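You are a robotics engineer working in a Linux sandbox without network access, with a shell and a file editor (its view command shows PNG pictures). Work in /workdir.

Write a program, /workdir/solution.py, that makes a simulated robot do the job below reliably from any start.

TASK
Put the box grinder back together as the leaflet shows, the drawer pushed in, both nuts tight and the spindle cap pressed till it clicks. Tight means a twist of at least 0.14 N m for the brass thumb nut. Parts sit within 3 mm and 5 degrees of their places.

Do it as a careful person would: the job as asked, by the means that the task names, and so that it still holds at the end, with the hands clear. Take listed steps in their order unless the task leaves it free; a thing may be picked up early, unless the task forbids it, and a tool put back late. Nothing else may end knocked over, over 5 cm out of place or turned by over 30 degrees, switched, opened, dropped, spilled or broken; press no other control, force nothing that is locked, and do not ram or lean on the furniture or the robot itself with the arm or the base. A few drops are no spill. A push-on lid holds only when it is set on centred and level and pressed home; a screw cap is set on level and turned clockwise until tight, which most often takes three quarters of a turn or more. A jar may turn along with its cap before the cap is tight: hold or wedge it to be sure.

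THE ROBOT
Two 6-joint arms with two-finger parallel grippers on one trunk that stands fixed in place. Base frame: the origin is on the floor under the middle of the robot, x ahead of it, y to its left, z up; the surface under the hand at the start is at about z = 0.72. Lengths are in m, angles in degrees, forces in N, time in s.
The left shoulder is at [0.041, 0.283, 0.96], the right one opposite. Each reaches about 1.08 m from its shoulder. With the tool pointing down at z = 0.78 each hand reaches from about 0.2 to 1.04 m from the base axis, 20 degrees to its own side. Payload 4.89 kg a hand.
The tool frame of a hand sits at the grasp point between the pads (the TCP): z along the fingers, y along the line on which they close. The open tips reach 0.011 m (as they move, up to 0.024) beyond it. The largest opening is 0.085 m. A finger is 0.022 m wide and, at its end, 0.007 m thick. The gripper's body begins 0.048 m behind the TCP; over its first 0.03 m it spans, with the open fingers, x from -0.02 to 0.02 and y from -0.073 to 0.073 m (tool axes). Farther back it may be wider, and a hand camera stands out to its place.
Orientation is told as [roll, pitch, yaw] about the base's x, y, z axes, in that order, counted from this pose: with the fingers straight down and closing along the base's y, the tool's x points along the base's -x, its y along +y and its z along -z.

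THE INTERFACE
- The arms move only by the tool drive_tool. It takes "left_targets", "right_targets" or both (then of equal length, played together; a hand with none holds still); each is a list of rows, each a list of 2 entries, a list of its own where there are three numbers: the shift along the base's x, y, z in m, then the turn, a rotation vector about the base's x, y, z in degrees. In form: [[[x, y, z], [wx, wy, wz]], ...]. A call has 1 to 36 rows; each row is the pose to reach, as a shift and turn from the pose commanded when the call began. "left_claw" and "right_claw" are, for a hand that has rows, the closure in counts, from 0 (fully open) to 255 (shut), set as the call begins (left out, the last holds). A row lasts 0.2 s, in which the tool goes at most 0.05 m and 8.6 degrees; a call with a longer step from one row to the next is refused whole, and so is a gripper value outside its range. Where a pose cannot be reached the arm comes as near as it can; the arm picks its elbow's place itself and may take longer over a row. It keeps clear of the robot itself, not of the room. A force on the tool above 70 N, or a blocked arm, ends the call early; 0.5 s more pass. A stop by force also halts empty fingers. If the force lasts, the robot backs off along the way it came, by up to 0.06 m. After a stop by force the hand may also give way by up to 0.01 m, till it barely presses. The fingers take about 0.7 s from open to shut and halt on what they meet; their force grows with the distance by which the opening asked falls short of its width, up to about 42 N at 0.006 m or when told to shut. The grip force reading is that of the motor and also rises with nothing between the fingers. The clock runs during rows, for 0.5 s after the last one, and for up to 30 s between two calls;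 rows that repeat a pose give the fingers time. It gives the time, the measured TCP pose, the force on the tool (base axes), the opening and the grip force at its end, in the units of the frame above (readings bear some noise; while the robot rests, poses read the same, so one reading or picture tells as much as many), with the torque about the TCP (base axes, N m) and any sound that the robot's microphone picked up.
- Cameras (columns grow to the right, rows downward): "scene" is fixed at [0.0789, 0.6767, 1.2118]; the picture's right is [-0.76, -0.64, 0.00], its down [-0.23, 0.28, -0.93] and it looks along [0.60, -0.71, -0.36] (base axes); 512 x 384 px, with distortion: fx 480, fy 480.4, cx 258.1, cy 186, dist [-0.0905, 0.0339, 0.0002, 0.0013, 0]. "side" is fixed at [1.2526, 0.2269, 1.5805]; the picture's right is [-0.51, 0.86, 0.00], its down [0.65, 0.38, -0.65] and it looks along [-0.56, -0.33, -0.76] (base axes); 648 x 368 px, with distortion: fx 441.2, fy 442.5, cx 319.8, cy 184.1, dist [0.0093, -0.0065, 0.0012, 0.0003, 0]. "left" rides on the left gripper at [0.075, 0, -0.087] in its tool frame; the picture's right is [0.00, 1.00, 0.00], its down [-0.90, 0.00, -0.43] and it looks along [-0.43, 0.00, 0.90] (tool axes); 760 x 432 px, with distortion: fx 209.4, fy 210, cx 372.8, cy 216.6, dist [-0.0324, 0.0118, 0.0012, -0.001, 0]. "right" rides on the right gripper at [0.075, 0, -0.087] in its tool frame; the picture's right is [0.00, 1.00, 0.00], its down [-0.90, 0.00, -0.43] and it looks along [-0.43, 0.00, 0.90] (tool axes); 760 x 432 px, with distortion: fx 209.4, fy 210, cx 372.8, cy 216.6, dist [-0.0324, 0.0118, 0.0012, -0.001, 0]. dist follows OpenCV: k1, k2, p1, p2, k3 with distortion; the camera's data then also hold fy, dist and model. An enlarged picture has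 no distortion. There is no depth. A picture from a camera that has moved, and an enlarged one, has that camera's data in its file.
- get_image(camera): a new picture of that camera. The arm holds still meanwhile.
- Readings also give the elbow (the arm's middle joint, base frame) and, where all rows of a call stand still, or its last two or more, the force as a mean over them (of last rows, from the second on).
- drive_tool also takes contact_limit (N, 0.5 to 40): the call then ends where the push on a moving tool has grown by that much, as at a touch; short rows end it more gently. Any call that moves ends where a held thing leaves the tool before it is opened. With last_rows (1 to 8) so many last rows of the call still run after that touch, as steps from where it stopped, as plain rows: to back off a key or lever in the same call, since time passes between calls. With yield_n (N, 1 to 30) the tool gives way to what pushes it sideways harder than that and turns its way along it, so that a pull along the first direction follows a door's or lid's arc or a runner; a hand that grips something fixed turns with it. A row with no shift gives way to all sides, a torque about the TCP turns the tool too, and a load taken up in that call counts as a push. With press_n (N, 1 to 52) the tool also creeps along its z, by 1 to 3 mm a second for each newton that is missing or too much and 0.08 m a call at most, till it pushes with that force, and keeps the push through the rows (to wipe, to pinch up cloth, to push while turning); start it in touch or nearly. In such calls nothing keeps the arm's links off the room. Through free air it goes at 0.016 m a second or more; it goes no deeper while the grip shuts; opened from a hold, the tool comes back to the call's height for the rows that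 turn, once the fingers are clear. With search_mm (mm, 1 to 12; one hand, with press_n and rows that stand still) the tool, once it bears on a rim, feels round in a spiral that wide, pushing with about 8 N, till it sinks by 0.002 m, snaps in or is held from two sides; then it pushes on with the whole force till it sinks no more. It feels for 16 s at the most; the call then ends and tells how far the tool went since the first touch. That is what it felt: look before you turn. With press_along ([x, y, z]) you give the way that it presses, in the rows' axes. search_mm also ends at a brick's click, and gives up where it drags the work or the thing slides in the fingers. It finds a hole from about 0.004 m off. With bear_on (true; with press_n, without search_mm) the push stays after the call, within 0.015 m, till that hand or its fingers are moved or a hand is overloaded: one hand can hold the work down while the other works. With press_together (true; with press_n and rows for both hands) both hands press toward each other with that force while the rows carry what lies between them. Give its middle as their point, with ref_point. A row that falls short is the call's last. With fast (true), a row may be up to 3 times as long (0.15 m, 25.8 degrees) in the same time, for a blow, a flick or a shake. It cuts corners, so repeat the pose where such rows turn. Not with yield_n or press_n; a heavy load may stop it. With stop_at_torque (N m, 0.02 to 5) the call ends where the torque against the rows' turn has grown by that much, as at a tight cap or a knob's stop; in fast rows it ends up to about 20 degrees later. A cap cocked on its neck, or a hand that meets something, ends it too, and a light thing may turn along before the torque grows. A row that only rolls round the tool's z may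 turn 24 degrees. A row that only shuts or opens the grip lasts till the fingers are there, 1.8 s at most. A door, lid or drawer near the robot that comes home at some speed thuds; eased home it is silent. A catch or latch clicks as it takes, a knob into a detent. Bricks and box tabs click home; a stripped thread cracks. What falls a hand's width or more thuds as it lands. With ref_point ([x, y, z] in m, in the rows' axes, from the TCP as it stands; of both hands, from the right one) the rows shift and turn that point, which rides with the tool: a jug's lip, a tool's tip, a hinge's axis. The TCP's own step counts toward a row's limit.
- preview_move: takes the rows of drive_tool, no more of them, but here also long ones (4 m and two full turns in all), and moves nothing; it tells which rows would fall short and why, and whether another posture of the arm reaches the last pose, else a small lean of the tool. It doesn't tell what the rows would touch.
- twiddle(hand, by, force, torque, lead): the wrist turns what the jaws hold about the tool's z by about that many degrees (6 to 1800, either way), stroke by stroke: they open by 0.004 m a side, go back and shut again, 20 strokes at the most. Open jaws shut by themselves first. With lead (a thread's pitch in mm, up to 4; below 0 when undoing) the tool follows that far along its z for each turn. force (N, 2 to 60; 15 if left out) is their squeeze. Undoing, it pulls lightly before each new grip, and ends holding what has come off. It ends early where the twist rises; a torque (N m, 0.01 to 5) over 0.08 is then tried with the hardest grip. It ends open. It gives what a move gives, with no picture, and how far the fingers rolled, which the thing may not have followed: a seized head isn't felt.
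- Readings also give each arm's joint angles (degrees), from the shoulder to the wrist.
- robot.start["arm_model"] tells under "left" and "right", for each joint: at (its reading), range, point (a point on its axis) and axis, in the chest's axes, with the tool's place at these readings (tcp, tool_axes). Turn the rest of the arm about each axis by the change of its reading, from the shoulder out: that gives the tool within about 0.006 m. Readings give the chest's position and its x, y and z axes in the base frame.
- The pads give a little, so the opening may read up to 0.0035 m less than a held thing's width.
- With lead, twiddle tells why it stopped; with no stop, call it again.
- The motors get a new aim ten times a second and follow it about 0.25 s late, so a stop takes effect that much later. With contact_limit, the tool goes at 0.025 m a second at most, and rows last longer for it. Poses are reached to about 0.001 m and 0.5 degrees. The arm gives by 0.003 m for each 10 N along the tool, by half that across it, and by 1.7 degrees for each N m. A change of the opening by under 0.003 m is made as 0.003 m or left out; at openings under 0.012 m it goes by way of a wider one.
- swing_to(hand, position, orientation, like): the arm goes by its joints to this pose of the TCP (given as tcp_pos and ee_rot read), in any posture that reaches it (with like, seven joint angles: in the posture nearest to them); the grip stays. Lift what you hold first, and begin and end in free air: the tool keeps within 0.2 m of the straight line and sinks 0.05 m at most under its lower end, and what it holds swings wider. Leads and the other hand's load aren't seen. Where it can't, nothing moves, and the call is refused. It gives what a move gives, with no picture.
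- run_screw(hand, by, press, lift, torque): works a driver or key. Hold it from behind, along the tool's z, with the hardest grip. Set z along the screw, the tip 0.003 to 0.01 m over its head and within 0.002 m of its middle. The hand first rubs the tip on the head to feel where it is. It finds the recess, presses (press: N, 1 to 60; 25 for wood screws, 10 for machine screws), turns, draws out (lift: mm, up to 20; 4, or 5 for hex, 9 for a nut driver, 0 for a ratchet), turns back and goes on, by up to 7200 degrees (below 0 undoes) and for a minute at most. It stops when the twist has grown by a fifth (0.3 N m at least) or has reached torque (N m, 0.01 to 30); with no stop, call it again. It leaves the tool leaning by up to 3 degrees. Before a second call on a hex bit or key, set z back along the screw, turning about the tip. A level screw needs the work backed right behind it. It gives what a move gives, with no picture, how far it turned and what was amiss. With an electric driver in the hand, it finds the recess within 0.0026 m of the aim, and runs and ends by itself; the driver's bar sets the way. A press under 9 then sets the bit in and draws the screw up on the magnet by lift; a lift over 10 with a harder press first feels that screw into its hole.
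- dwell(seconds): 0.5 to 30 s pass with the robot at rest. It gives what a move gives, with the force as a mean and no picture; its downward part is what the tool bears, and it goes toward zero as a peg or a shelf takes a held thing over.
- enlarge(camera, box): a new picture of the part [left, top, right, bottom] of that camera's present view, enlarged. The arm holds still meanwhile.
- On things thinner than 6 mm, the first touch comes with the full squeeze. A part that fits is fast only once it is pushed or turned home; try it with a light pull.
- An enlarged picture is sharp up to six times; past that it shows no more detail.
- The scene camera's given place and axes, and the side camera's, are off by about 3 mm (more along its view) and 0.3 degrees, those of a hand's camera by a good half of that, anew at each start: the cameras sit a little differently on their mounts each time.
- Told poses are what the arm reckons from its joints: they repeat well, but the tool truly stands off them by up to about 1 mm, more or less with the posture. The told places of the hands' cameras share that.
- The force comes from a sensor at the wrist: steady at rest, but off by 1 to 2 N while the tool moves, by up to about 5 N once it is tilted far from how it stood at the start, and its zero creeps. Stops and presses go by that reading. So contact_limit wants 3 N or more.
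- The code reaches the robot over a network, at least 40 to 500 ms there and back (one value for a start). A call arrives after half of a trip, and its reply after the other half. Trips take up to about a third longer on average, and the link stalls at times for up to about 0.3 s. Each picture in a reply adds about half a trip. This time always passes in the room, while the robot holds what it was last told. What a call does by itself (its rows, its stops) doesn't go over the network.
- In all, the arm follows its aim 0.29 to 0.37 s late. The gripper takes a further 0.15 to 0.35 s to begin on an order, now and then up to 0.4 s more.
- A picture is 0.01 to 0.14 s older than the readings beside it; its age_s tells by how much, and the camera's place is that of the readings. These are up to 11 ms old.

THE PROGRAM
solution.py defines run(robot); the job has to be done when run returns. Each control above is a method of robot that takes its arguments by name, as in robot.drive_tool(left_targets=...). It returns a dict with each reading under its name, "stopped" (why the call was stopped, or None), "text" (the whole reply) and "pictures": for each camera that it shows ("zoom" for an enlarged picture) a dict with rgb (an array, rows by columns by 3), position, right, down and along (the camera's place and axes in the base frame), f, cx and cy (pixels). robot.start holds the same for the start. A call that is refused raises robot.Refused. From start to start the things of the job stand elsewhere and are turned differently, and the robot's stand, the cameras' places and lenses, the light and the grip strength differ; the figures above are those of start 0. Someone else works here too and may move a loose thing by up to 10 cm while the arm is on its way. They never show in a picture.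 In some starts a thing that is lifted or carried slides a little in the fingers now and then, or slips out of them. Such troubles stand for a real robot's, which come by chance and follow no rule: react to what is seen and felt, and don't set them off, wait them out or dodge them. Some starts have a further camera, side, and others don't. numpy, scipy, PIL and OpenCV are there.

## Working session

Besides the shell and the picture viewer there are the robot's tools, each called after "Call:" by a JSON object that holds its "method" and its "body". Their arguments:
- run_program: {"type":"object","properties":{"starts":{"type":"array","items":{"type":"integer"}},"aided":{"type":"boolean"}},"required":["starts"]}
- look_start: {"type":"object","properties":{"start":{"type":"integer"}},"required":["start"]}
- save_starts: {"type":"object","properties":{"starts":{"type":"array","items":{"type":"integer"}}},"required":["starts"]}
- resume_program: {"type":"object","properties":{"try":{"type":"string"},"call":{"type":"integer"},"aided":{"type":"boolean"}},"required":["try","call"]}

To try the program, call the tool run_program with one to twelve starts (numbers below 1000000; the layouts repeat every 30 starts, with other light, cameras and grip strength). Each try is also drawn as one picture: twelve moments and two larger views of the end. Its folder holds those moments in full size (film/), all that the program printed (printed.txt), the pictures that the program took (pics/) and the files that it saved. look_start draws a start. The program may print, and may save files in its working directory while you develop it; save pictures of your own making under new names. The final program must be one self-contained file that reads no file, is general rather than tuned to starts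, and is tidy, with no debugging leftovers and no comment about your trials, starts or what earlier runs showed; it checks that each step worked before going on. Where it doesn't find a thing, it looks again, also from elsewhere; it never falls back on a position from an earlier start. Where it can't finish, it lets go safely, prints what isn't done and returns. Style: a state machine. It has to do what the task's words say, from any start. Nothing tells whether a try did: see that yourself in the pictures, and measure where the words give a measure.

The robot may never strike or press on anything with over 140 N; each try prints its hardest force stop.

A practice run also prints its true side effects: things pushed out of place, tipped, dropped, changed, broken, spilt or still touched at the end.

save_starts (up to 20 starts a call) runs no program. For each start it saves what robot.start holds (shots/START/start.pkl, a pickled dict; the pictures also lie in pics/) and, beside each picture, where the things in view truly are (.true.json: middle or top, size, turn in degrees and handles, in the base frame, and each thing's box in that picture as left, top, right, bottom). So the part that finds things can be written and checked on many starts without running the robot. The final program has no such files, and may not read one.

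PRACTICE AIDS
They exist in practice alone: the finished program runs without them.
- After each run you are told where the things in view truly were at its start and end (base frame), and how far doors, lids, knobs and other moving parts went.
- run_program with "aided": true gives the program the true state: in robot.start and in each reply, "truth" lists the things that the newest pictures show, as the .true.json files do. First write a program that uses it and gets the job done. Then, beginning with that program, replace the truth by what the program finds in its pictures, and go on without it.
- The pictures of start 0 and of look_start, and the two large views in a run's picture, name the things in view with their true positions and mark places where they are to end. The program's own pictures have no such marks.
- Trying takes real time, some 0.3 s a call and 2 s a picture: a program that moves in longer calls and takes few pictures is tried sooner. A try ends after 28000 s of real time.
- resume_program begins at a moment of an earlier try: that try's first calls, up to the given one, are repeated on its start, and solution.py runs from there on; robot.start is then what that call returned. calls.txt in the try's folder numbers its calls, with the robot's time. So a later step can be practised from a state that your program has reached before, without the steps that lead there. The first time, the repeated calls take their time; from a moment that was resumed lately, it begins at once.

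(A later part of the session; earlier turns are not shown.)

```bash
cd /workdir; cat > tab.py <<'E'
import json,glob,pickle
for s in range(40):
    T={}
    for f in glob.glob(f'shots/{s}/pics/*.true.json'):
        for t in json.load(open(f))['things']:
            T[(t['name'],tuple(t.get('centre',[])))]=t
    d=pickle.load(open(f'shots/{s}/start.pkl','rb'))
    print('==',s,d['left_tcp_pos'],d['right_tcp_pos'],d['chest position'],list(d['pictures']), d['pictures']['scene']['position'])
    for k in sorted(T):
        t=T[k]
        print('  ',t['name'],t.get('centre'),t.get('size'),t.get('yaw'),t.get('tilt'),t.get('foot_top_z'), {a:b for a,b in t.items() if a not in('name','centre','size','yaw','tilt','foot_top_z','box')} or '')
E
python3 tab.py > tab.txt; for n in "grinder box" "drawer" "burr ring" "crank"; do grep "$n" tab.txt | head -30 | sed 's/\[0\.[0-9]*, 0\.[0-9]*, 0\.0[0-9]*\]/&/' ; done; grep -v -E "box|drawer|ring|crank|spindle|nut|hopper|==" tab.txt | head -40
```

```text
   grinder box [0.677, -0.042, 0.775] [0.124, 0.124, 0.093] -23.0 0 [0.729, 0.822] 
   grinder box [0.732, -0.114, 0.775] [0.124, 0.124, 0.093] 172.0 0 [0.729, 0.822] 
   grinder box [0.773, 0.013, 0.775] [0.124, 0.124, 0.093] 173.0 0 [0.729, 0.822] 
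   grinder box [0.689, -0.013, 0.775] [0.124, 0.124, 0.093] 77.0 0 [0.729, 0.822] 
   grinder box [0.764, -0.006, 0.775] [0.124, 0.124, 0.093] -2.0 0 [0.729, 0.822] 
   grinder box [0.822, 0.108, 0.775] [0.124, 0.124, 0.093] 145.0 0 [0.729, 0.822] 
   grinder box [0.764, -0.046, 0.775] [0.124, 0.124, 0.093] -29.0 0 [0.729, 0.822] 
   grinder box [0.779, -0.006, 0.775] [0.124, 0.124, 0.093] -180.0 0 [0.729, 0.822] 
   grinder box [0.855, -0.14, 0.775] [0.124, 0.124, 0.093] 109.0 0 [0.729, 0.822] 
   grinder box [0.755, 0.007, 0.775] [0.124, 0.124, 0.093] 76.0 0 [0.729, 0.822] 
   grinder box [0.806, -0.065, 0.775] [0.124, 0.124, 0.093] 103.0 0 [0.729, 0.822] 
   grinder box [0.795, 0.03, 0.775] [0.124, 0.124, 0.093] -90.0 0 [0.729, 0.822] 
   grinder box [0.766, 0.152, 0.775] [0.124, 0.124, 0.093] -89.0 0 [0.729, 0.822] 
   grinder box [0.879, -0.039, 0.775] [0.124, 0.124, 0.093] -161.0 0 [0.729, 0.822] 
   grinder box [0.72, 0.051, 0.775] [0.124, 0.124, 0.093] 88.0 0 [0.729, 0.822] 
   grinder box [0.678, 0.117, 0.775] [0.124, 0.124, 0.093] 97.0 0 [0.729, 0.822] 
   grinder box [0.677, 0.086, 0.775] [0.124, 0.124, 0.093] -70.0 0 [0.729, 0.822] 
   grinder box [0.692, 0.08, 0.775] [0.124, 0.124, 0.093] 123.0 0 [0.729, 0.822] 
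   grinder box [0.686, 0.115, 0.775] [0.124, 0.124, 0.093] -140.0 0 [0.729, 0.822] 
   grinder box [0.788, 0.036, 0.775] [0.124, 0.124, 0.093] 122.0 0 [0.729, 0.822] 
   grinder box [0.677, -0.01, 0.775] [0.124, 0.124, 0.093] 179.0 0 [0.729, 0.822] 
   grinder box [0.715, 0.122, 0.775] [0.124, 0.124, 0.093] 149.0 0 [0.729, 0.822] 
   grinder box [0.859, 0.118, 0.775] [0.124, 0.124, 0.093] -115.0 0 [0.729, 0.822] 
   grinder box [0.774, -0.117, 0.775] [0.124, 0.124, 0.093] -55.0 0 [0.729, 0.822] 
   grinder box [0.77, 0.063, 0.775] [0.124, 0.124, 0.093] 130.0 0 [0.729, 0.822] 
   grinder box [0.798, -0.068, 0.775] [0.124, 0.124, 0.093] -91.0 0 [0.729, 0.822] 
   grinder box [0.686, 0.036, 0.775] [0.124, 0.124, 0.093] -129.0 0 [0.729, 0.822] 
   grinder box [0.795, 0.036, 0.775] [0.124, 0.124, 0.093] -91.0 0 [0.729, 0.822] 
   grinder box [0.745, -0.02, 0.775] [0.124, 0.124, 0.093] -90.0 0 [0.729, 0.822] 
   grinder box [0.883, 0.119, 0.775] [0.124, 0.124, 0.093] -43.0 0 [0.729, 0.822] 
   grounds drawer [0.554, -0.185, 0.749] [0.084, 0.113, 0.045] -88.0 10 [0.717, 0.782] 
   grounds drawer [0.662, 0.035, 0.75] [0.084, 0.113, 0.045] -11.0 9 [0.719, 0.78] 
   grounds drawer [0.725, -0.219, 0.751] [0.084, 0.113, 0.045] 168.0 0 [0.729, 0.774] 
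   grounds drawer [0.606, -0.146, 0.749] [0.084, 0.113, 0.045] -91.0 11 [0.716, 0.783] 
   grounds drawer [0.666, -0.162, 0.751] [0.084, 0.113, 0.045] -114.0 0 [0.729, 0.774] 
   grounds drawer [0.75, -0.065, 0.751] [0.084, 0.113, 0.045] -88.0 0 [0.729, 0.774] 
   grounds drawer [0.604, -0.271, 0.75] [0.084, 0.113, 0.045] -123.0 8 [0.718, 0.781] 
   grounds drawer [0.654, -0.21, 0.75] [0.084, 0.113, 0.045] 13.0 9 [0.719, 0.78] 
   grounds drawer [0.712, -0.302, 0.751] [0.084, 0.113, 0.045] 53.0 7 [0.719, 0.782] 
   grounds drawer [0.691, -0.228, 0.751] [0.084, 0.113, 0.045] -169.0 0 [0.729, 0.774] 
   grounds drawer [0.669, -0.208, 0.751] [0.084, 0.113, 0.045] -82.0 0 [0.729, 0.774] 
   grounds drawer [0.651, -0.045, 0.749] [0.084, 0.113, 0.045] -27.0 7 [0.719, 0.78] 
   grounds drawer [0.681, -0.027, 0.751] [0.084, 0.113, 0.045] 82.0 0 [0.729, 0.774] 
   grounds drawer [0.802, -0.215, 0.751] [0.084, 0.113, 0.045] -90.0 0 [0.729, 0.774] 
   grounds drawer [0.661, -0.179, 0.751] [0.084, 0.113, 0.045] -10.0 0 [0.729, 0.774] 
   grounds drawer [0.692, -0.046, 0.751] [0.084, 0.113, 0.045] 3.0 0 [0.729, 0.774] 
   grounds drawer [0.653, -0.048, 0.751] [0.084, 0.113, 0.045] -90.0 0 [0.729, 0.774] 
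   grounds drawer [0.702, -0.063, 0.751] [0.084, 0.113, 0.045] -89.0 0 [0.729, 0.774] 
   grounds drawer [0.631, -0.136, 0.751] [0.084, 0.113, 0.045] -85.0 0 [0.729, 0.774] 
   grounds drawer [0.702, -0.115, 0.751] [0.084, 0.113, 0.045] -90.0 0 [0.729, 0.774] 
   grounds drawer [0.648, -0.17, 0.751] [0.084, 0.113, 0.045] -43.0 0 [0.729, 0.774] 
   grounds drawer [0.66, -0.085, 0.751] [0.084, 0.113, 0.045] 46.0 8 [0.719, 0.782] 
   grounds drawer [0.786, -0.116, 0.751] [0.084, 0.113, 0.045] 37.0 0 [0.729, 0.774] 
   grounds drawer [0.61, -0.27, 0.75] [0.084, 0.113, 0.045] -78.0 10 [0.717, 0.784] 
   grounds drawer [0.622, -0.108, 0.751] [0.084, 0.113, 0.045] 12.0 0 [0.729, 0.774] 
   grounds drawer [0.753, -0.213, 0.751] [0.084, 0.113, 0.045] -91.0 0 [0.729, 0.774] 
   grounds drawer [0.601, -0.132, 0.751] [0.084, 0.113, 0.045] 175.0 13 [0.719, 0.783] 
   grounds drawer [0.658, -0.02, 0.75] [0.084, 0.113, 0.045] 160.0 9 [0.719, 0.781] 
   grounds drawer [0.603, -0.164, 0.75] [0.084, 0.113, 0.045] -48.0 7 [0.718, 0.781] 
   grounds drawer [0.787, -0.101, 0.751] [0.084, 0.113, 0.045] 106.0 0 [0.729, 0.774] 
   burr ring [0.555, 0.205, 0.735] [0.052, 0.04, 0.02] -66.0 16 [0.717, 0.753] 
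   burr ring [0.698, 0.229, 0.739] [0.052, 0.04, 0.02] 70.0 0 [0.729, 0.749] 
   burr ring [0.631, 0.083, 0.739] [0.052, 0.04, 0.02] -99.0 0 [0.729, 0.749] 
   burr ring [0.611, 0.133, 0.737] [0.052, 0.04, 0.02] 45.0 20 [0.717, 0.757] 
   burr ring [0.674, 0.227, 0.739] [0.052, 0.04, 0.02] 108.0 5 [0.726, 0.751] 
   burr ring [0.718, 0.273, 0.739] [0.052, 0.04, 0.02] 77.0 0 [0.729, 0.749] 
   burr ring [0.613, 0.069, 0.737] [0.052, 0.04, 0.02] -63.0 25 [0.716, 0.759] 
   burr ring [0.725, 0.208, 0.739] [0.052, 0.04, 0.02] -163.0 0 [0.729, 0.749] 
   burr ring [0.836, -0.009, 0.739] [0.052, 0.04, 0.02] -23.0 0 [0.729, 0.749] 
   burr ring [0.628, -0.101, 0.739] [0.052, 0.04, 0.02] -169.0 0 [0.729, 0.749] 
   burr ring [0.68, -0.095, 0.739] [0.052, 0.04, 0.02] -51.0 0 [0.729, 0.749] 
   burr ring [0.7, 0.227, 0.739] [0.052, 0.04, 0.02] 62.0 0 [0.729, 0.749] 
   burr ring [0.642, 0.132, 0.739] [0.052, 0.04, 0.02] -78.0 0 [0.729, 0.749] 
   burr ring [0.805, 0.092, 0.739] [0.052, 0.04, 0.02] -13.0 0 [0.729, 0.749] 
   burr ring [0.666, 0.179, 0.739] [0.052, 0.04, 0.02] -135.0 0 [0.729, 0.749] 
   burr ring [0.642, 0.361, 0.739] [0.052, 0.04, 0.02] -133.0 0 [0.729, 0.749] 
   burr ring [0.644, 0.311, 0.739] [0.052, 0.04, 0.02] 130.0 0 [0.729, 0.749] 
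   burr ring [0.63, 0.236, 0.739] [0.052, 0.04, 0.02] 15.0 0 [0.729, 0.749] 
   burr ring [0.639, 0.291, 0.739] [0.052, 0.04, 0.02] -5.0 0 [0.729, 0.749] 
   burr ring [0.614, 0.044, 0.738] [0.052, 0.04, 0.02] 10.0 19 [0.719, 0.757] 
   burr ring [0.665, 0.249, 0.735] [0.052, 0.04, 0.02] 15.0 18 [0.718, 0.753] 
   burr ring [0.709, 0.264, 0.739] [0.052, 0.04, 0.02] -124.0 0 [0.729, 0.749] 
   burr ring [0.723, 0.284, 0.739] [0.052, 0.04, 0.02] 43.0 0 [0.729, 0.749] 
   burr ring [0.642, -0.044, 0.739] [0.052, 0.04, 0.02] 123.0 0 [0.729, 0.749] 
   burr ring [0.658, 0.251, 0.739] [0.052, 0.04, 0.02] 12.0 0 [0.729, 0.749] 
   burr ring [0.678, -0.003, 0.739] [0.052, 0.04, 0.02] 17.0 0 [0.729, 0.749] 
   burr ring [0.695, 0.37, 0.739] [0.052, 0.04, 0.02] 151.0 0 [0.729, 0.749] 
   burr ring [0.689, 0.288, 0.739] [0.052, 0.04, 0.02] 136.0 0 [0.729, 0.749] 
   burr ring [0.638, 0.075, 0.739] [0.052, 0.04, 0.02] -154.0 0 [0.729, 0.749] 
   burr ring [0.729, 0.072, 0.739] [0.052, 0.04, 0.02] -41.0 0 [0.729, 0.749] 
   grinder crank [0.873, -0.304, 0.732] [0.092, 0.022, 0.031] 73.0 79 [0.718, 0.747] 
   grinder crank [0.796, -0.339, 0.744] [0.092, 0.022, 0.031] 147.0 0 [0.729, 0.76] 
   grinder crank [0.871, -0.351, 0.744] [0.092, 0.022, 0.031] -106.0 0 [0.729, 0.76] 
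   grinder crank [0.906, -0.185, 0.744] [0.092, 0.022, 0.031] -112.0 0 [0.729, 0.76] 
   grinder crank [0.83, -0.4, 0.735] [0.092, 0.022, 0.031] -159.0 90 [0.719, 0.751] 
   grinder crank [0.832, -0.245, 0.742] [0.092, 0.022, 0.031] 89.0 8 [0.72, 0.763] 
   grinder crank [0.88, -0.341, 0.744] [0.092, 0.022, 0.031] 73.0 0 [0.729, 0.76] 
   grinder crank [0.91, -0.312, 0.744] [0.092, 0.022, 0.031] 52.0 0 [0.729, 0.76] 
   grinder crank [0.842, -0.476, 0.735] [0.092, 0.022, 0.031] -164.0 0 [0.72, 0.751] 
   grinder crank [0.883, -0.297, 0.744] [0.092, 0.022, 0.031] -90.0 0 [0.729, 0.76] 
   grinder crank [0.712, -0.377, 0.744] [0.092, 0.022, 0.031] -24.0 0 [0.729, 0.76] 
   grinder crank [0.759, -0.294, 0.741] [0.092, 0.022, 0.031] -152.0 13 [0.719, 0.763] 
   grinder crank [0.764, -0.282, 0.735] [0.092, 0.022, 0.031] 12.0 0 [0.72, 0.751] 
   grinder crank [0.983, -0.297, 0.744] [0.092, 0.022, 0.031] -90.0 0 [0.729, 0.76] 
   grinder crank [0.883, -0.324, 0.744] [0.092, 0.022, 0.031] -72.0 12 [0.719, 0.769] 
   grinder crank [0.836, -0.183, 0.744] [0.092, 0.022, 0.031] 97.0 0 [0.729, 0.76] 
   grinder crank [0.833, -0.13, 0.744] [0.092, 0.022, 0.031] -90.0 0 [0.729, 0.76] 
   grinder crank [0.877, -0.226, 0.744] [0.092, 0.022, 0.031] 129.0 0 [0.729, 0.76] 
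   grinder crank [0.903, -0.302, 0.741] [0.092, 0.022, 0.031] 99.0 7 [0.72, 0.763] 
   grinder crank [0.65, -0.198, 0.744] [0.092, 0.022, 0.031] 2.0 0 [0.729, 0.76] 
   grinder crank [0.938, -0.326, 0.73] [0.092, 0.022, 0.031] -98.0 90 [0.718, 0.742] 
   grinder crank [0.944, -0.208, 0.744] [0.092, 0.022, 0.031] -83.0 0 [0.729, 0.76] 
   grinder crank [0.984, -0.189, 0.744] [0.092, 0.022, 0.031] -88.0 0 [0.729, 0.76] 
   grinder crank [0.88, -0.403, 0.741] [0.092, 0.022, 0.031] 101.0 7 [0.72, 0.763] 
   grinder crank [0.751, -0.301, 0.741] [0.092, 0.022, 0.031] 77.0 7 [0.72, 0.763] 
   grinder crank [0.728, -0.29, 0.744] [0.092, 0.022, 0.031] 165.0 0 [0.729, 0.76] 
   grinder crank [0.71, -0.268, 0.735] [0.092, 0.022, 0.031] 150.0 0 [0.72, 0.751] 
   grinder crank [0.8, -0.258, 0.744] [0.092, 0.022, 0.031] 25.0 0 [0.729, 0.76] 
   grinder crank [0.881, -0.266, 0.744] [0.092, 0.022, 0.031] -72.0 0 [0.729, 0.76] 
   grinder crank [0.983, -0.197, 0.744] [0.092, 0.022, 0.031] -90.0 0 [0.729, 0.76] 
   grey work board [0.715, 0.03, 0.73] [0.62, 0.3, 0.02] -90.0 0 [0.72, 0.74] 
   leaflet [0.995, -0.35, 0.853] [0.42, 0.193, 0.265] -90.0 0 [0.72, 0.985] 
   blue shorts [0.876, 0.383, 0.752] None None None None {'corners': [[1.004, 0.347, 0.74], [0.937, 0.506, 0.73], [0.749, 0.413, 0.728], [0.814, 0.281, 0.747]], 'top_z': 0.831, 'own_corners': [[0.863, 0.337, 0.721], [0.989, 0.349, 0.721], [0.994, 0.457, 0.726], [0.863, 0.483, 0.723]], 'lies_open': 0.18, 'neck': [0.953, 0.408, 0.721]}
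   grey work board [0.765, 0.03, 0.73] [0.62, 0.3, 0.02] -90.0 0 [0.72, 0.74] 
   grey work board [0.765, -0.07, 0.73] [0.62, 0.3, 0.02] -90.0 0 [0.72, 0.74] 
   sandwich press switch [0.67, -0.809, 0.928] None None None None {'handles': [[0.67, -0.807, 0.921]], 'moves': 'turns', 'axis': [-1.0, 0.0, 0.0], 'pivot': [0.67, -0.811, 0.928], 'now': -7.0, 'shut_open': [-7.0, 7.0]}
   grey work board [0.815, -0.12, 0.73] [0.62, 0.3, 0.02] -90.0 0 [0.72, 0.74] 
   sandwich press switch [0.72, -0.709, 0.928] None None None None {'handles': [[0.72, -0.707, 0.921]], 'moves': 'turns', 'axis': [-1.0, 0.0, 0.0], 'pivot': [0.72, -0.711, 0.928], 'now': -7.0, 'shut_open': [-7.0, 7.0]}
   grey work board [0.765, 0.08, 0.73] [0.62, 0.3, 0.02] -90.0 0 [0.72, 0.74] 
   sandwich press switch [0.67, -0.659, 0.928] None None None None {'handles': [[0.67, -0.657, 0.921]], 'moves': 'turns', 'axis': [-1.0, 0.0, 0.0], 'pivot': [0.67, -0.661, 0.928], 'now': -7.0, 'shut_open': [-7.0, 7.0]}
   grey work board [0.865, -0.07, 0.73] [0.62, 0.3, 0.02] -90.0 0 [0.72, 0.74] 
   blue shorts [0.876, 0.433, 0.752] None None None None {'corners': [[1.004, 0.397, 0.74], [0.937, 0.556, 0.73], [0.749, 0.463, 0.728], [0.814, 0.331, 0.747]], 'top_z': 0.831, 'own_corners': [[0.863, 0.387, 0.721], [0.989, 0.399, 0.721], [0.994, 0.507, 0.726], [0.863, 0.533, 0.723]], 'lies_open': 0.18, 'neck': [0.953, 0.458, 0.721]}
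   grey work board [0.748, -0.016, 0.73] [0.62, 0.3, 0.02] -90.0 0 [0.72, 0.74] 
   blue shorts [0.826, 0.533, 0.752] None None None None {'corners': [[0.954, 0.497, 0.74], [0.887, 0.656, 0.73], [0.699, 0.563, 0.728], [0.764, 0.431, 0.747]], 'top_z': 0.831, 'own_corners': [[0.813, 0.487, 0.721], [0.939, 0.499, 0.721], [0.945, 0.607, 0.726], [0.813, 0.633, 0.723]], 'lies_open': 0.18, 'neck': [0.903, 0.558, 0.721]}
   grey work board [0.722, 0.09, 0.73] [0.62, 0.3, 0.02] -89.0 0 [0.72, 0.74] 
   leaflet [0.995, -0.3, 0.853] [0.42, 0.193, 0.265] -90.0 0 [0.72, 0.985] 
   sandwich press switch [0.62, -0.659, 0.928] None None None None {'handles': [[0.62, -0.657, 0.921]], 'moves': 'turns', 'axis': [-1.0, 0.0, 0.0], 'pivot': [0.62, -0.661, 0.928], 'now': -7.0, 'shut_open': [-7.0, 7.0]}
   grey work board [0.715, 0.097, 0.73] [0.62, 0.3, 0.02] -90.0 0 [0.72, 0.74] 
   grey work board [0.762, 0.083, 0.73] [0.62, 0.3, 0.02] -89.0 0 [0.72, 0.74] 
   blue shorts [0.876, 0.483, 0.752] None None None None {'corners': [[1.004, 0.447, 0.74], [0.937, 0.606, 0.73], [0.749, 0.513, 0.728], [0.814, 0.381, 0.747]], 'top_z': 0.831, 'own_corners': [[0.863, 0.437, 0.721], [0.989, 0.449, 0.721], [0.994, 0.557, 0.726], [0.863, 0.583, 0.723]], 'lies_open': 0.18, 'neck': [0.953, 0.508, 0.721]}
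   blue shorts [0.876, 0.483, 0.752] None None None None {'corners': [[1.004, 0.447, 0.74], [0.937, 0.606, 0.73], [0.749, 0.513, 0.728], [0.814, 0.381, 0.747]], 'top_z': 0.831, 'own_corners': [[0.863, 0.437, 0.721], [0.989, 0.449, 0.721], [0.994, 0.557, 0.726], [0.863, 0.583, 0.723]], 'lies_open': 0.18, 'neck': [0.953, 0.508, 0.721]}
   grey work board [0.765, 0.03, 0.73] [0.62, 0.3, 0.02] -90.0 0 [0.72, 0.74] 
   grey work board [0.765, -0.07, 0.73] [0.62, 0.3, 0.02] -90.0 0 [0.72, 0.74] 
   leaflet [1.047, -0.452, 0.853] [0.42, 0.193, 0.265] -89.0 0 [0.72, 0.985] 
   blue shorts [0.876, 0.383, 0.752] None None None None {'corners': [[1.004, 0.347, 0.74], [0.937, 0.506, 0.73], [0.749, 0.413, 0.728], [0.814, 0.281, 0.747]], 'top_z': 0.831, 'own_corners': [[0.863, 0.337, 0.721], [0.989, 0.349, 0.721], [0.994, 0.457, 0.726], [0.863, 0.483, 0.723]], 'lies_open': 0.18, 'neck': [0.953, 0.408, 0.721]}
   grey work board [0.765, -0.07, 0.73] [0.62, 0.3, 0.02] -90.0 0 [0.72, 0.74] 
   sandwich press switch [0.67, -0.809, 0.928] None None None None {'handles': [[0.67, -0.807, 0.921]], 'moves': 'turns', 'axis': [-1.0, 0.0, 0.0], 'pivot': [0.67, -0.811, 0.928], 'now': -7.0, 'shut_open': [-7.0, 7.0]}
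   grey work board [0.765, 0.03, 0.73] [0.62, 0.3, 0.02] -90.0 0 [0.72, 0.74] 
   grey work board [0.759, 0.085, 0.73] [0.62, 0.3, 0.02] -92.0 0 [0.72, 0.74] 
   blue shorts [0.926, 0.483, 0.752] None None None None {'corners': [[1.054, 0.447, 0.74], [0.987, 0.606, 0.73], [0.799, 0.513, 0.728], [0.864, 0.381, 0.747]], 'top_z': 0.831, 'own_corners': [[0.913, 0.437, 0.721], [1.039, 0.449, 0.721], [1.044, 0.557, 0.726], [0.913, 0.583, 0.723]], 'lies_open': 0.18, 'neck': [1.003, 0.508, 0.721]}
   sandwich press switch [0.72, -0.709, 0.928] None None None None {'handles': [[0.72, -0.707, 0.921]], 'moves': 'turns', 'axis': [-1.0, 0.0, 0.0], 'pivot': [0.72, -0.711, 0.928], 'now': -7.0, 'shut_open': [-7.0, 7.0]}
   blue shorts [0.876, 0.433, 0.752] None None None None {'corners': [[1.004, 0.397, 0.74], [0.937, 0.556, 0.73], [0.749, 0.463, 0.728], [0.814, 0.331, 0.747]], 'top_z': 0.831, 'own_corners': [[0.863, 0.387, 0.721], [0.989, 0.399, 0.721], [0.994, 0.507, 0.726], [0.863, 0.533, 0.723]], 'lies_open': 0.18, 'neck': [0.953, 0.458, 0.721]}
   grey work board [0.765, -0.02, 0.73] [0.62, 0.3, 0.02] -90.0 0 [0.72, 0.74] 
   sandwich press switch [0.67, -0.759, 0.928] None None None None {'handles': [[0.67, -0.757, 0.921]], 'moves': 'turns', 'axis': [-1.0, 0.0, 0.0], 'pivot': [0.67, -0.761, 0.928], 'now': -7.0, 'shut_open': [-7.0, 7.0]}
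   grey work board [0.715, 0.03, 0.73] [0.62, 0.3, 0.02] -90.0 0 [0.72, 0.74] 
   blue shorts [0.926, 0.433, 0.752] None None None None {'corners': [[1.054, 0.397, 0.74], [0.987, 0.556, 0.73], [0.799, 0.463, 0.728], [0.864, 0.331, 0.747]], 'top_z': 0.831, 'own_corners': [[0.913, 0.387, 0.721], [1.039, 0.399, 0.721], [1.044, 0.507, 0.726], [0.913, 0.533, 0.723]], 'lies_open': 0.18, 'neck': [1.003, 0.458, 0.721]}
   sandwich press switch [0.72, -0.759, 0.928] None None None None {'handles': [[0.72, -0.757, 0.921]], 'moves': 'turns', 'axis': [-1.0, 0.0, 0.0], 'pivot': [0.72, -0.761, 0.928], 'now': -7.0, 'shut_open': [-7.0, 7.0]}
   grey work board [0.765, -0.07, 0.73] [0.62, 0.3, 0.02] -90.0 0 [0.72, 0.74] 
   grey work board [0.815, -0.07, 0.73] [0.62, 0.3, 0.02] -90.0 0 [0.72, 0.74] 
   sandwich press switch [0.67, -0.809, 0.928] None None None None {'handles': [[0.67, -0.807, 0.921]], 'moves': 'turns', 'axis': [-1.0, 0.0, 0.0], 'pivot': [0.67, -0.811, 0.928], 'now': -7.0, 'shut_open': [-7.0, 7.0]}
```

```bash
cd /workdir; for n in "burr spindle" "hopper" "nut" "cap"; do echo $n; grep "$n" tab.txt | head -$([ "$n" = nut ] && echo 60 || echo 30) | sed -E 's/^ +[a-z ]+\[/[/; s/\] \[[0-9., ]*\]/]/' | paste - - - ; done; grep == tab.txt | cut -c1-200 | sed -E "s/\[-?0.0[0-9]*, -?0.0[0-9]*, 0.9[0-9]*\]//; s/'scene', 'right', 'left'//"; grep -E "ring|crank|drawer" tab.txt | tail -30 | sed -E 's/\] \[[0-9., ]*\]/]/' | paste - - -
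```

```text
burr spindle
[0.878, -0.105, 0.764] 61.0 0 [0.72, 0.807] 	[0.908, -0.205, 0.772] 37.0 0 [0.729, 0.816] 	[0.942, -0.16, 0.764] 156.0 0 [0.72, 0.807] 
[0.944, 0.024, 0.764] 5.0 0 [0.72, 0.807] 	[0.936, 0.028, 0.772] 43.0 0 [0.729, 0.816] 	[1.028, 0.078, 0.728] 92.0 97 [0.708, 0.747] 
[0.984, -0.171, 0.728] 102.0 97 [0.706, 0.75] 	[0.94, 0.008, 0.772] 54.0 0 [0.729, 0.816] 	[1.044, -0.228, 0.764] 136.0 0 [0.72, 0.807] 
[0.942, 0.062, 0.764] 81.0 0 [0.72, 0.807] 	[0.99, 0.026, 0.764] -52.0 0 [0.72, 0.807] 	[0.908, -0.126, 0.772] -47.0 0 [0.729, 0.816] 
[0.97, 0.219, 0.728] 110.0 97 [0.708, 0.748] 	[1.02, 0.019, 0.764] 148.0 0 [0.72, 0.807] 	[0.866, -0.084, 0.772] 103.0 0 [0.729, 0.816] 
[0.76, 0.26, 0.772] -112.0 0 [0.729, 0.816] 	[0.812, 0.108, 0.772] -127.0 0 [0.729, 0.816] 	[0.824, 0.213, 0.772] 50.0 0 [0.729, 0.816] 
[0.91, 0.066, 0.772] -12.0 0 [0.729, 0.816] 	[0.985, 0.037, 0.728] -86.0 97 [0.708, 0.747] 	[0.969, -0.132, 0.728] 87.0 97 [0.706, 0.75] 
[0.894, 0.2, 0.772] -82.0 0 [0.729, 0.816] 	[1.008, 0.097, 0.771] 98.0 0 [0.727, 0.815] 	[0.746, 0.053, 0.772] -48.0 0 [0.729, 0.816] 
[0.922, 0.09, 0.764] 48.0 0 [0.72, 0.807] 	[0.893, -0.041, 0.772] 34.0 0 [0.729, 0.816] 	[0.87, 0.0, 0.772] -46.0 0 [0.729, 0.816] 
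[0.914, -0.059, 0.772] 148.0 0 [0.729, 0.816] 	[0.929, -0.014, 0.764] -77.0 0 [0.72, 0.807] 	[0.891, -0.184, 0.772] -167.0 0 [0.729, 0.816] 
hopper
[0.775, 0.275, 0.751] 0.0 0 [0.729, 0.773] 	[0.883, 0.209, 0.751] -1.0 0 [0.729, 0.773] 	[0.825, 0.175, 0.751] 0.0 0 [0.729, 0.773] 
[0.825, 0.275, 0.751] 0.0 0 [0.729, 0.773] 	[0.875, 0.175, 0.751] 0.0 0 [0.729, 0.773] 	[0.861, 0.328, 0.751] 2.0 0 [0.729, 0.773] 
[0.825, 0.175, 0.751] 0.0 0 [0.729, 0.773] 	[0.858, 0.185, 0.751] 2.0 0 [0.729, 0.773] 	[0.925, 0.125, 0.751] 0.0 0 [0.729, 0.773] 
[0.825, 0.175, 0.751] 0.0 0 [0.729, 0.773] 	[0.875, 0.125, 0.751] 0.0 0 [0.729, 0.773] 	[0.875, 0.275, 0.751] 0.0 0 [0.729, 0.773] 
[0.825, 0.325, 0.751] 0.0 0 [0.729, 0.773] 	[0.925, 0.175, 0.751] 0.0 0 [0.729, 0.773] 	[0.806, 0.229, 0.751] 0.0 0 [0.729, 0.773] 
[0.777, 0.337, 0.751] 1.0 0 [0.729, 0.773] 	[0.775, 0.342, 0.751] 0.0 0 [0.729, 0.773] 	[0.818, 0.328, 0.751] 1.0 0 [0.729, 0.773] 
[0.825, 0.275, 0.751] 0.0 0 [0.729, 0.773] 	[0.825, 0.275, 0.751] 0.0 0 [0.729, 0.773] 	[0.825, 0.175, 0.751] 0.0 0 [0.729, 0.773] 
[0.869, 0.274, 0.751] 1.0 0 [0.729, 0.773] 	[0.914, 0.282, 0.751] 2.0 0 [0.729, 0.773] 	[0.825, 0.175, 0.751] 0.0 0 [0.729, 0.773] 
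[0.825, 0.275, 0.751] 0.0 0 [0.729, 0.773] 	[0.883, 0.175, 0.751] -1.0 0 [0.729, 0.773] 	[0.827, 0.328, 0.751] -2.0 0 [0.729, 0.773] 
[0.88, 0.279, 0.751] -1.0 0 [0.729, 0.773] 	[0.825, 0.225, 0.751] 0.0 0 [0.729, 0.773] 	[0.925, 0.275, 0.751] 0.0 0 [0.729, 0.773] 
nut
[0.672, -0.263, 0.736] -78.0 0 [0.729, 0.743] 	[0.677, -0.199, 0.736] 132.0 0 [0.729, 0.743] 	[0.727, -0.292, 0.736] 176.0 0 [0.729, 0.743] 
[0.757, -0.232, 0.736] 124.0 0 [0.729, 0.743] 	[0.66, -0.357, 0.736] 65.0 0 [0.729, 0.743] 	[0.733, -0.387, 0.73] 156.0 47 [0.714, 0.746] 
[0.72, -0.337, 0.727] 77.0 0 [0.72, 0.734] 	[0.807, -0.323, 0.727] -179.0 0 [0.72, 0.734] 	[0.743, -0.398, 0.731] 7.0 90 [0.717, 0.744] 
[0.924, -0.389, 0.728] 2.0 14 [0.719, 0.738] 	[0.732, -0.205, 0.736] -19.0 0 [0.729, 0.743] 	[0.933, -0.178, 0.736] 36.0 0 [0.729, 0.743] 
[0.72, -0.315, 0.736] -90.0 0 [0.729, 0.743] 	[0.755, -0.297, 0.736] -95.0 0 [0.729, 0.743] 	[0.719, -0.425, 0.727] -48.0 0 [0.72, 0.734] 
[0.817, -0.431, 0.727] 79.0 0 [0.72, 0.734] 	[0.814, -0.412, 0.736] 64.0 0 [0.729, 0.743] 	[0.869, -0.417, 0.736] -107.0 0 [0.729, 0.743] 
[0.722, -0.368, 0.736] 35.0 0 [0.729, 0.743] 	[0.747, -0.432, 0.727] -48.0 0 [0.72, 0.734] 	[0.763, -0.49, 0.727] -96.0 0 [0.72, 0.734] 
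[0.845, -0.403, 0.736] 117.0 0 [0.729, 0.743] 	[0.685, -0.234, 0.736] 38.0 0 [0.729, 0.743] 	[0.947, -0.346, 0.727] -153.0 0 [0.72, 0.734] 
[0.635, -0.218, 0.736] 176.0 0 [0.729, 0.743] 	[0.868, -0.224, 0.736] -68.0 0 [0.729, 0.743] 	[0.816, -0.374, 0.736] 124.0 0 [0.729, 0.743] 
[0.874, -0.348, 0.736] 116.0 0 [0.729, 0.743] 	[0.663, -0.292, 0.736] 40.0 0 [0.729, 0.743] 	[0.793, -0.377, 0.727] 175.0 0 [0.72, 0.734] 
[0.628, -0.179, 0.736] -51.0 0 [0.729, 0.743] 	[0.668, -0.237, 0.731] -5.0 90 [0.717, 0.744] 	[0.639, -0.176, 0.736] 77.0 0 [0.729, 0.743] 
[0.759, -0.282, 0.727] -71.0 0 [0.72, 0.734] 	[0.659, -0.218, 0.736] -117.0 0 [0.729, 0.743] 	[0.73, -0.201, 0.736] 15.0 0 [0.729, 0.743] 
[0.662, -0.219, 0.736] -138.0 0 [0.729, 0.743] 	[0.779, -0.272, 0.736] 155.0 0 [0.729, 0.743] 	[0.686, -0.253, 0.736] 123.0 0 [0.729, 0.743] 
[0.872, -0.216, 0.736] 29.0 0 [0.729, 0.743] 	[0.624, -0.342, 0.736] 20.0 0 [0.729, 0.743] 	[0.843, -0.462, 0.727] 155.0 0 [0.72, 0.734] 
[0.835, -0.24, 0.736] -100.0 0 [0.729, 0.743] 	[0.931, -0.289, 0.728] -121.0 14 [0.718, 0.739] 	[0.761, -0.226, 0.736] 87.0 0 [0.729, 0.743] 
[0.808, -0.289, 0.731] 2.0 90 [0.715, 0.746] 	[0.706, -0.345, 0.736] -23.0 0 [0.729, 0.743] 	[0.926, -0.297, 0.731] 91.0 90 [0.717, 0.744] 
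[0.62, -0.321, 0.727] -84.0 0 [0.72, 0.734] 	[0.763, -0.215, 0.736] 18.0 0 [0.729, 0.743] 	[0.703, -0.357, 0.736] -27.0 0 [0.729, 0.743] 
[0.811, -0.363, 0.736] 122.0 0 [0.729, 0.743] 	[0.725, -0.182, 0.736] -7.0 0 [0.729, 0.743] 	[0.773, -0.204, 0.736] -21.0 0 [0.729, 0.743] 
[0.766, -0.189, 0.736] -140.0 0 [0.729, 0.743] 	[0.87, -0.332, 0.727] 114.0 0 [0.72, 0.734] 	[0.749, -0.323, 0.736] 14.0 0 [0.729, 0.743] 
[0.792, -0.287, 0.736] -169.0 0 [0.729, 0.743] 	[0.836, -0.259, 0.736] -165.0 0 [0.729, 0.743] 	[0.973, -0.289, 0.728] 79.0 13 [0.719, 0.738] 
cap
[0.784, -0.273, 0.737] 165.0 0 [0.729, 0.744] 	[0.877, -0.337, 0.737] 86.0 0 [0.729, 0.744] 	[0.802, -0.36, 0.737] 143.0 0 [0.729, 0.744] 
[0.864, -0.271, 0.737] 142.0 0 [0.729, 0.744] 	[0.897, -0.293, 0.737] -118.0 0 [0.729, 0.744] 	[0.892, -0.211, 0.737] 120.0 0 [0.729, 0.744] 
[0.809, -0.417, 0.728] -27.0 0 [0.72, 0.735] 	[0.912, -0.406, 0.728] -135.0 0 [0.72, 0.735] 	[0.917, -0.351, 0.737] -54.0 0 [0.729, 0.744] 
[0.84, -0.352, 0.737] -25.0 0 [0.729, 0.744] 	[0.873, -0.464, 0.728] 153.0 0 [0.72, 0.735] 	[0.853, -0.219, 0.737] 38.0 0 [0.729, 0.744] 
[0.809, -0.202, 0.737] 5.0 0 [0.729, 0.744] 	[0.957, -0.368, 0.737] 12.0 0 [0.729, 0.744] 	[0.826, -0.309, 0.737] -128.0 0 [0.729, 0.744] 
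[0.775, -0.185, 0.737] -103.0 0 [0.729, 0.744] 	[0.773, -0.169, 0.737] -73.0 0 [0.729, 0.744] 	[0.807, -0.26, 0.728] 167.0 0 [0.72, 0.735] 
[0.812, -0.317, 0.728] -47.0 0 [0.72, 0.735] 	[0.827, -0.298, 0.729] 12.0 86 [0.717, 0.741] 	[0.863, -0.344, 0.737] 2.0 0 [0.729, 0.744] 
[0.876, -0.216, 0.737] -89.0 0 [0.729, 0.744] 	[0.929, -0.289, 0.728] -164.0 0 [0.72, 0.735] 	[0.797, -0.405, 0.728] -13.0 180 [0.72, 0.736] 
[0.821, -0.234, 0.737] -117.0 0 [0.729, 0.744] 	[0.857, -0.407, 0.728] 160.0 180 [0.72, 0.736] 	[0.848, -0.21, 0.737] 138.0 0 [0.729, 0.744] 
[0.901, -0.217, 0.737] 179.0 0 [0.729, 0.744] 	[0.852, -0.355, 0.728] -13.0 0 [0.72, 0.735] 	[0.898, -0.257, 0.737] 91.0 0 [0.729, 0.744] 
== 0 [0.5929, 0.2095, 1.0252] [0.6623, -0.2488, 1.0388]  [, 'side'] [0.0789 0.6767 1.2118]
== 1 [0.5369, 0.161, 1.066] [0.546, -0.2522, 1.0221]  [, 'side'] [ 0.042  -0.7981  1.1276]
== 2 [0.6325, 0.2268, 1.0835] [0.5899, -0.3053, 1.1068]  [, 'side'] [0.0556 0.5259 1.173 ]
== 3 [0.5431, 0.1425, 1.0421] [0.5132, -0.2244, 1.0877]  [, 'side'] [0.0763 0.6669 1.0779]
== 4 [0.5399, 0.15, 1.0639] [0.5852, -0.3056, 1.0937]  [, 'side'] [0.1807 0.6472 1.1033]
== 5 [0.5137, 0.2243, 1.0955] [0.5288, -0.1862, 1.0246]  [, 'side'] [0.1439 0.636  1.135 ]
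== 6 [0.5512, 0.1, 1.0491] [0.5982, -0.3225, 1.0506]  [, 'side'] [ 0.1636 -0.9205  1.2523]
== 7 [0.5333, 0.1716, 1.1036] [0.61, -0.38, 1.0775]  [, 'side'] [0.5059 0.724  1.1718]
== 8 [0.5682, 0.1901, 1.0567] [0.561, -0.3188, 1.1057]  [, 'side'] [ 0.1844 -0.8529  1.2914]
== 9 [0.5383, 0.1569, 1.0424] [0.632, -0.4545, 1.027]  [, 'side'] [ 0.1024 -0.9138  1.1843]
== 10 [0.6441, 0.059, 1.0043] [0.5391, -0.3686, 1.0186]  [, 'side'] [0.3134 0.622  1.0854]
== 11 [0.5198, 0.2089, 1.0785] [0.6506, -0.346, 1.0663]  [, 'side'] [ 0.27   -0.8747  1.2653]
== 12 [0.5676, 0.2589, 1.061] [0.6333, -0.2434, 1.0961]  [, 'side'] [ 0.2068 -0.7985  1.2258]
== 13 [0.6343, 0.1387, 1.026] [0.6292, -0.2896, 1.0801]  [, 'side'] [0.5313 0.6569 1.2597]
== 14 [0.6622, 0.2545, 1.0679] [0.5775, -0.2091, 1.067]  [, 'side'] [0.2251 0.616  1.3106]
== 15 [0.6039, 0.3865, 1.0163] [0.6819, -0.2404, 1.003]  [, 'side'] [ 0.0856 -0.7216  1.3194]
== 16 [0.5642, 0.3081, 1.0474] [0.538, -0.1576, 1.0313]  [, 'side'] [ 0.0162 -0.6732  1.2591]
== 17 [0.6201, 0.3364, 1.0881] [0.5424, -0.1412, 1.0398]  [, 'side'] [ 0.0867 -0.7258  1.2636]
== 18 [0.6652, 0.3846, 1.0786] [0.5403, -0.1505, 1.0789]  [, 'side'] [ 0.1885 -0.8671  1.1915]
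== 19 [0.592, 0.2957, 1.0276] [0.6182, -0.2277, 1.0836]  [, 'side'] [0.2987 0.7262 1.1675]
== 20 [0.5415, 0.1457, 1.0712] [0.6971, -0.3432, 1.0335]  [, 'side'] [0.1108 0.5859 1.0761]
== 21 [0.5111, 0.2301, 1.098] [0.5637, -0.2396, 1.1021]  [, 'side'] [0.4782 0.794  1.1972]
== 22 [0.5721, 0.2807, 1.0906] [0.5955, -0.2199, 1.0513]  [, 'side'] [0.4623 0.7804 1.2572]
== 23 [0.6511, 0.2101, 1.0284] [0.6399, -0.4603, 1.0747]  [, 'side'] [ 0.0261 -0.8733  1.1651]
== 24 [0.521, 0.206, 1.0029] [0.5855, -0.2626, 1.0656]  [, 'side'] [ 0.1317 -0.8332  1.2069]
== 25 [0.6171, 0.1623, 1.0572] [0.6258, -0.3062, 1.1043]  [, 'side'] [ 0.1695 -0.9498  1.1607]
== 26 [0.5939, 0.2928, 1.0039] [0.5779, -0.1932, 1.0448]  [, 'side'] [0.1063 0.6545 1.3002]
== 27 [0.6649, 0.3672, 1.0898] [0.626, -0.2833, 1.0079]  [, 'side'] [0.0866 0.6757 1.103 ]
== 28 [0.658, 0.2741, 1.0054] [0.6111, -0.3406, 1.049]  [, 'side'] [ 0.5083 -1.0378  1.2511]
== 29 [0.5404, 0.2461, 1.0694] [0.5947, -0.2926, 1.0836]  [, 'side'] [ 0.2442 -0.8317  1.2578]
== 30 [0.5335, 0.1722, 1.0623] [0.5409, -0.2741, 1.093]  [, 'side'] [ 0.1033 -0.8986  1.1442]
== 31 [0.6529, 0.2903, 1.0033] [0.6489, -0.3665, 1.0525]  [, 'side'] [ 0.5385 -1.0442  1.2156]
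== 32 [0.5263, 0.1931, 1.0965] [0.5164, -0.2185, 1.0143]  [, 'side'] [0.0483 0.4923 1.2063]
== 33 [0.5328, 0.1744, 1.1026] [0.5405, -0.2836, 1.107]  [, 'side'] [ 0.0619 -0.7614  1.2906]
== 34 [0.6054, 0.1621, 1.094] [0.6345, -0.2672, 1.0373]  [, 'side'] [-0.041  -1.1628  1.4333]
== 35 [0.6389, 0.3266, 1.0661] [0.5264, -0.1921, 1.0402]  [, 'side'] [0.2382 0.6709 1.2485]
== 36 [0.5388, 0.1546, 1.0901] [0.6232, -0.4046, 1.0887]  [, 'side'] [ 0.1622 -0.9569  1.1524]
== 37 [0.5848, 0.1518, 1.0471] [0.5479, -0.3457, 1.0246]  [, 'side'] [0.208 0.562 1.242]
== 38 [0.5856, 0.1285, 1.023] [0.5521, -0.3435, 1.0857]  [, 'side'] [ 0.2422 -0.9525  1.201 ]
== 39 [0.6305, 0.1017, 1.0256] [0.662, -0.3279, 1.0877]  [, 'side'] [0.2486 0.6148 1.2331]
   burr ring [0.555, 0.205, 0.735] -66.0 16 [0.717, 0.753] 	   grinder crank [0.873, -0.304, 0.732] 73.0 79 [0.718, 0.747] 	   grounds drawer [0.554, -0.185, 0.749] -88.0 10 [0.717, 0.782] 
   burr ring [0.698, 0.229, 0.739] 70.0 0 [0.729, 0.749] 	   grinder crank [0.796, -0.339, 0.744] 147.0 0 [0.729, 0.76] 	   grounds drawer [0.662, 0.035, 0.75] -11.0 9 [0.719, 0.78] 
   burr ring [0.631, 0.083, 0.739] -99.0 0 [0.729, 0.749] 	   grinder crank [0.871, -0.351, 0.744] -106.0 0 [0.729, 0.76] 	   grounds drawer [0.725, -0.219, 0.751] 168.0 0 [0.729, 0.774] 
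   burr ring [0.611, 0.133, 0.737] 45.0 20 [0.717, 0.757] 	   grinder crank [0.906, -0.185, 0.744] -112.0 0 [0.729, 0.76] 	   grounds drawer [0.606, -0.146, 0.749] -91.0 11 [0.716, 0.783] 
   burr ring [0.674, 0.227, 0.739] 108.0 5 [0.726, 0.751] 	   grinder crank [0.83, -0.4, 0.735] -159.0 90 [0.719, 0.751] 	   grounds drawer [0.666, -0.162, 0.751] -114.0 0 [0.729, 0.774] 
   burr ring [0.718, 0.273, 0.739] 77.0 0 [0.729, 0.749] 	   grinder crank [0.832, -0.245, 0.742] 89.0 8 [0.72, 0.763] 	   grounds drawer [0.75, -0.065, 0.751] -88.0 0 [0.729, 0.774] 
   burr ring [0.613, 0.069, 0.737] -63.0 25 [0.716, 0.759] 	   grinder crank [0.88, -0.341, 0.744] 73.0 0 [0.729, 0.76] 	   grounds drawer [0.604, -0.271, 0.75] -123.0 8 [0.718, 0.781] 
   burr ring [0.724, 0.208, 0.739] -163.0 0 [0.729, 0.749] 	   grinder crank [0.911, -0.311, 0.744] 52.0 0 [0.729, 0.76] 	   grounds drawer [0.654, -0.209, 0.75] 13.0 9 [0.719, 0.78] 
   burr ring [0.836, -0.009, 0.739] -23.0 0 [0.729, 0.749] 	   grinder crank [0.842, -0.476, 0.735] -164.0 0 [0.72, 0.751] 	   grounds drawer [0.712, -0.302, 0.751] 53.0 7 [0.719, 0.782] 
   burr ring [0.628, -0.101, 0.739] -169.0 0 [0.729, 0.749] 	   grinder crank [0.883, -0.297, 0.744] -90.0 0 [0.729, 0.76] 	   grounds drawer [0.691, -0.228, 0.751] -169.0 0 [0.729, 0.774] 
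```

```bash
cd /workdir; cat > mont.py <<'E'
import sys,cv2,numpy as np
def mont(files,cols,w,out,labels=None):
    ims=[]
    for i,f in enumerate(files):
        im=cv2.imread(f) if isinstance(f,str) else f
        im=cv2.resize(im,(w,int(im.shape[0]*w/im.shape[1])),interpolation=cv2.INTER_AREA if im.shape[1]>w else cv2.INTER_CUBIC)
        if labels: cv2.putText(im,str(labels[i]),(4,16),0,0.55,(0,255,255),2)
        ims.append(im)
    h=max(i.shape[0] for i in ims)
    ims=[np.pad(i,((0,h-i.shape[0]),(0,0),(0,0))) for i in ims]
    while len(ims)%cols: ims.append(np.zeros_like(ims[0]))
    cv2.imwrite(out,np.vstack([np.hstack(ims[i:i+cols]) for i in range(0,len(ims),cols)]))
if __name__=='__main__':
    import os
    mont(sys.argv[4:],int(sys.argv[2]),int(sys.argv[3]),sys.argv[1],[os.path.basename(f)[:-4] for f in sys.argv[4:]])
E
mkdir -p v; python3 -c "
from mont import mont
mont([f'shots/{s}/pics/000_scene.png' for s in range(1,13)],4,400,'v/a.png',list(range(1,13)))
mont([f'shots/{s}/pics/000_right.png' for s in range(1,13)],3,560,'v/b.png',list(range(1,13)))
"
```

```text
(no output)
```

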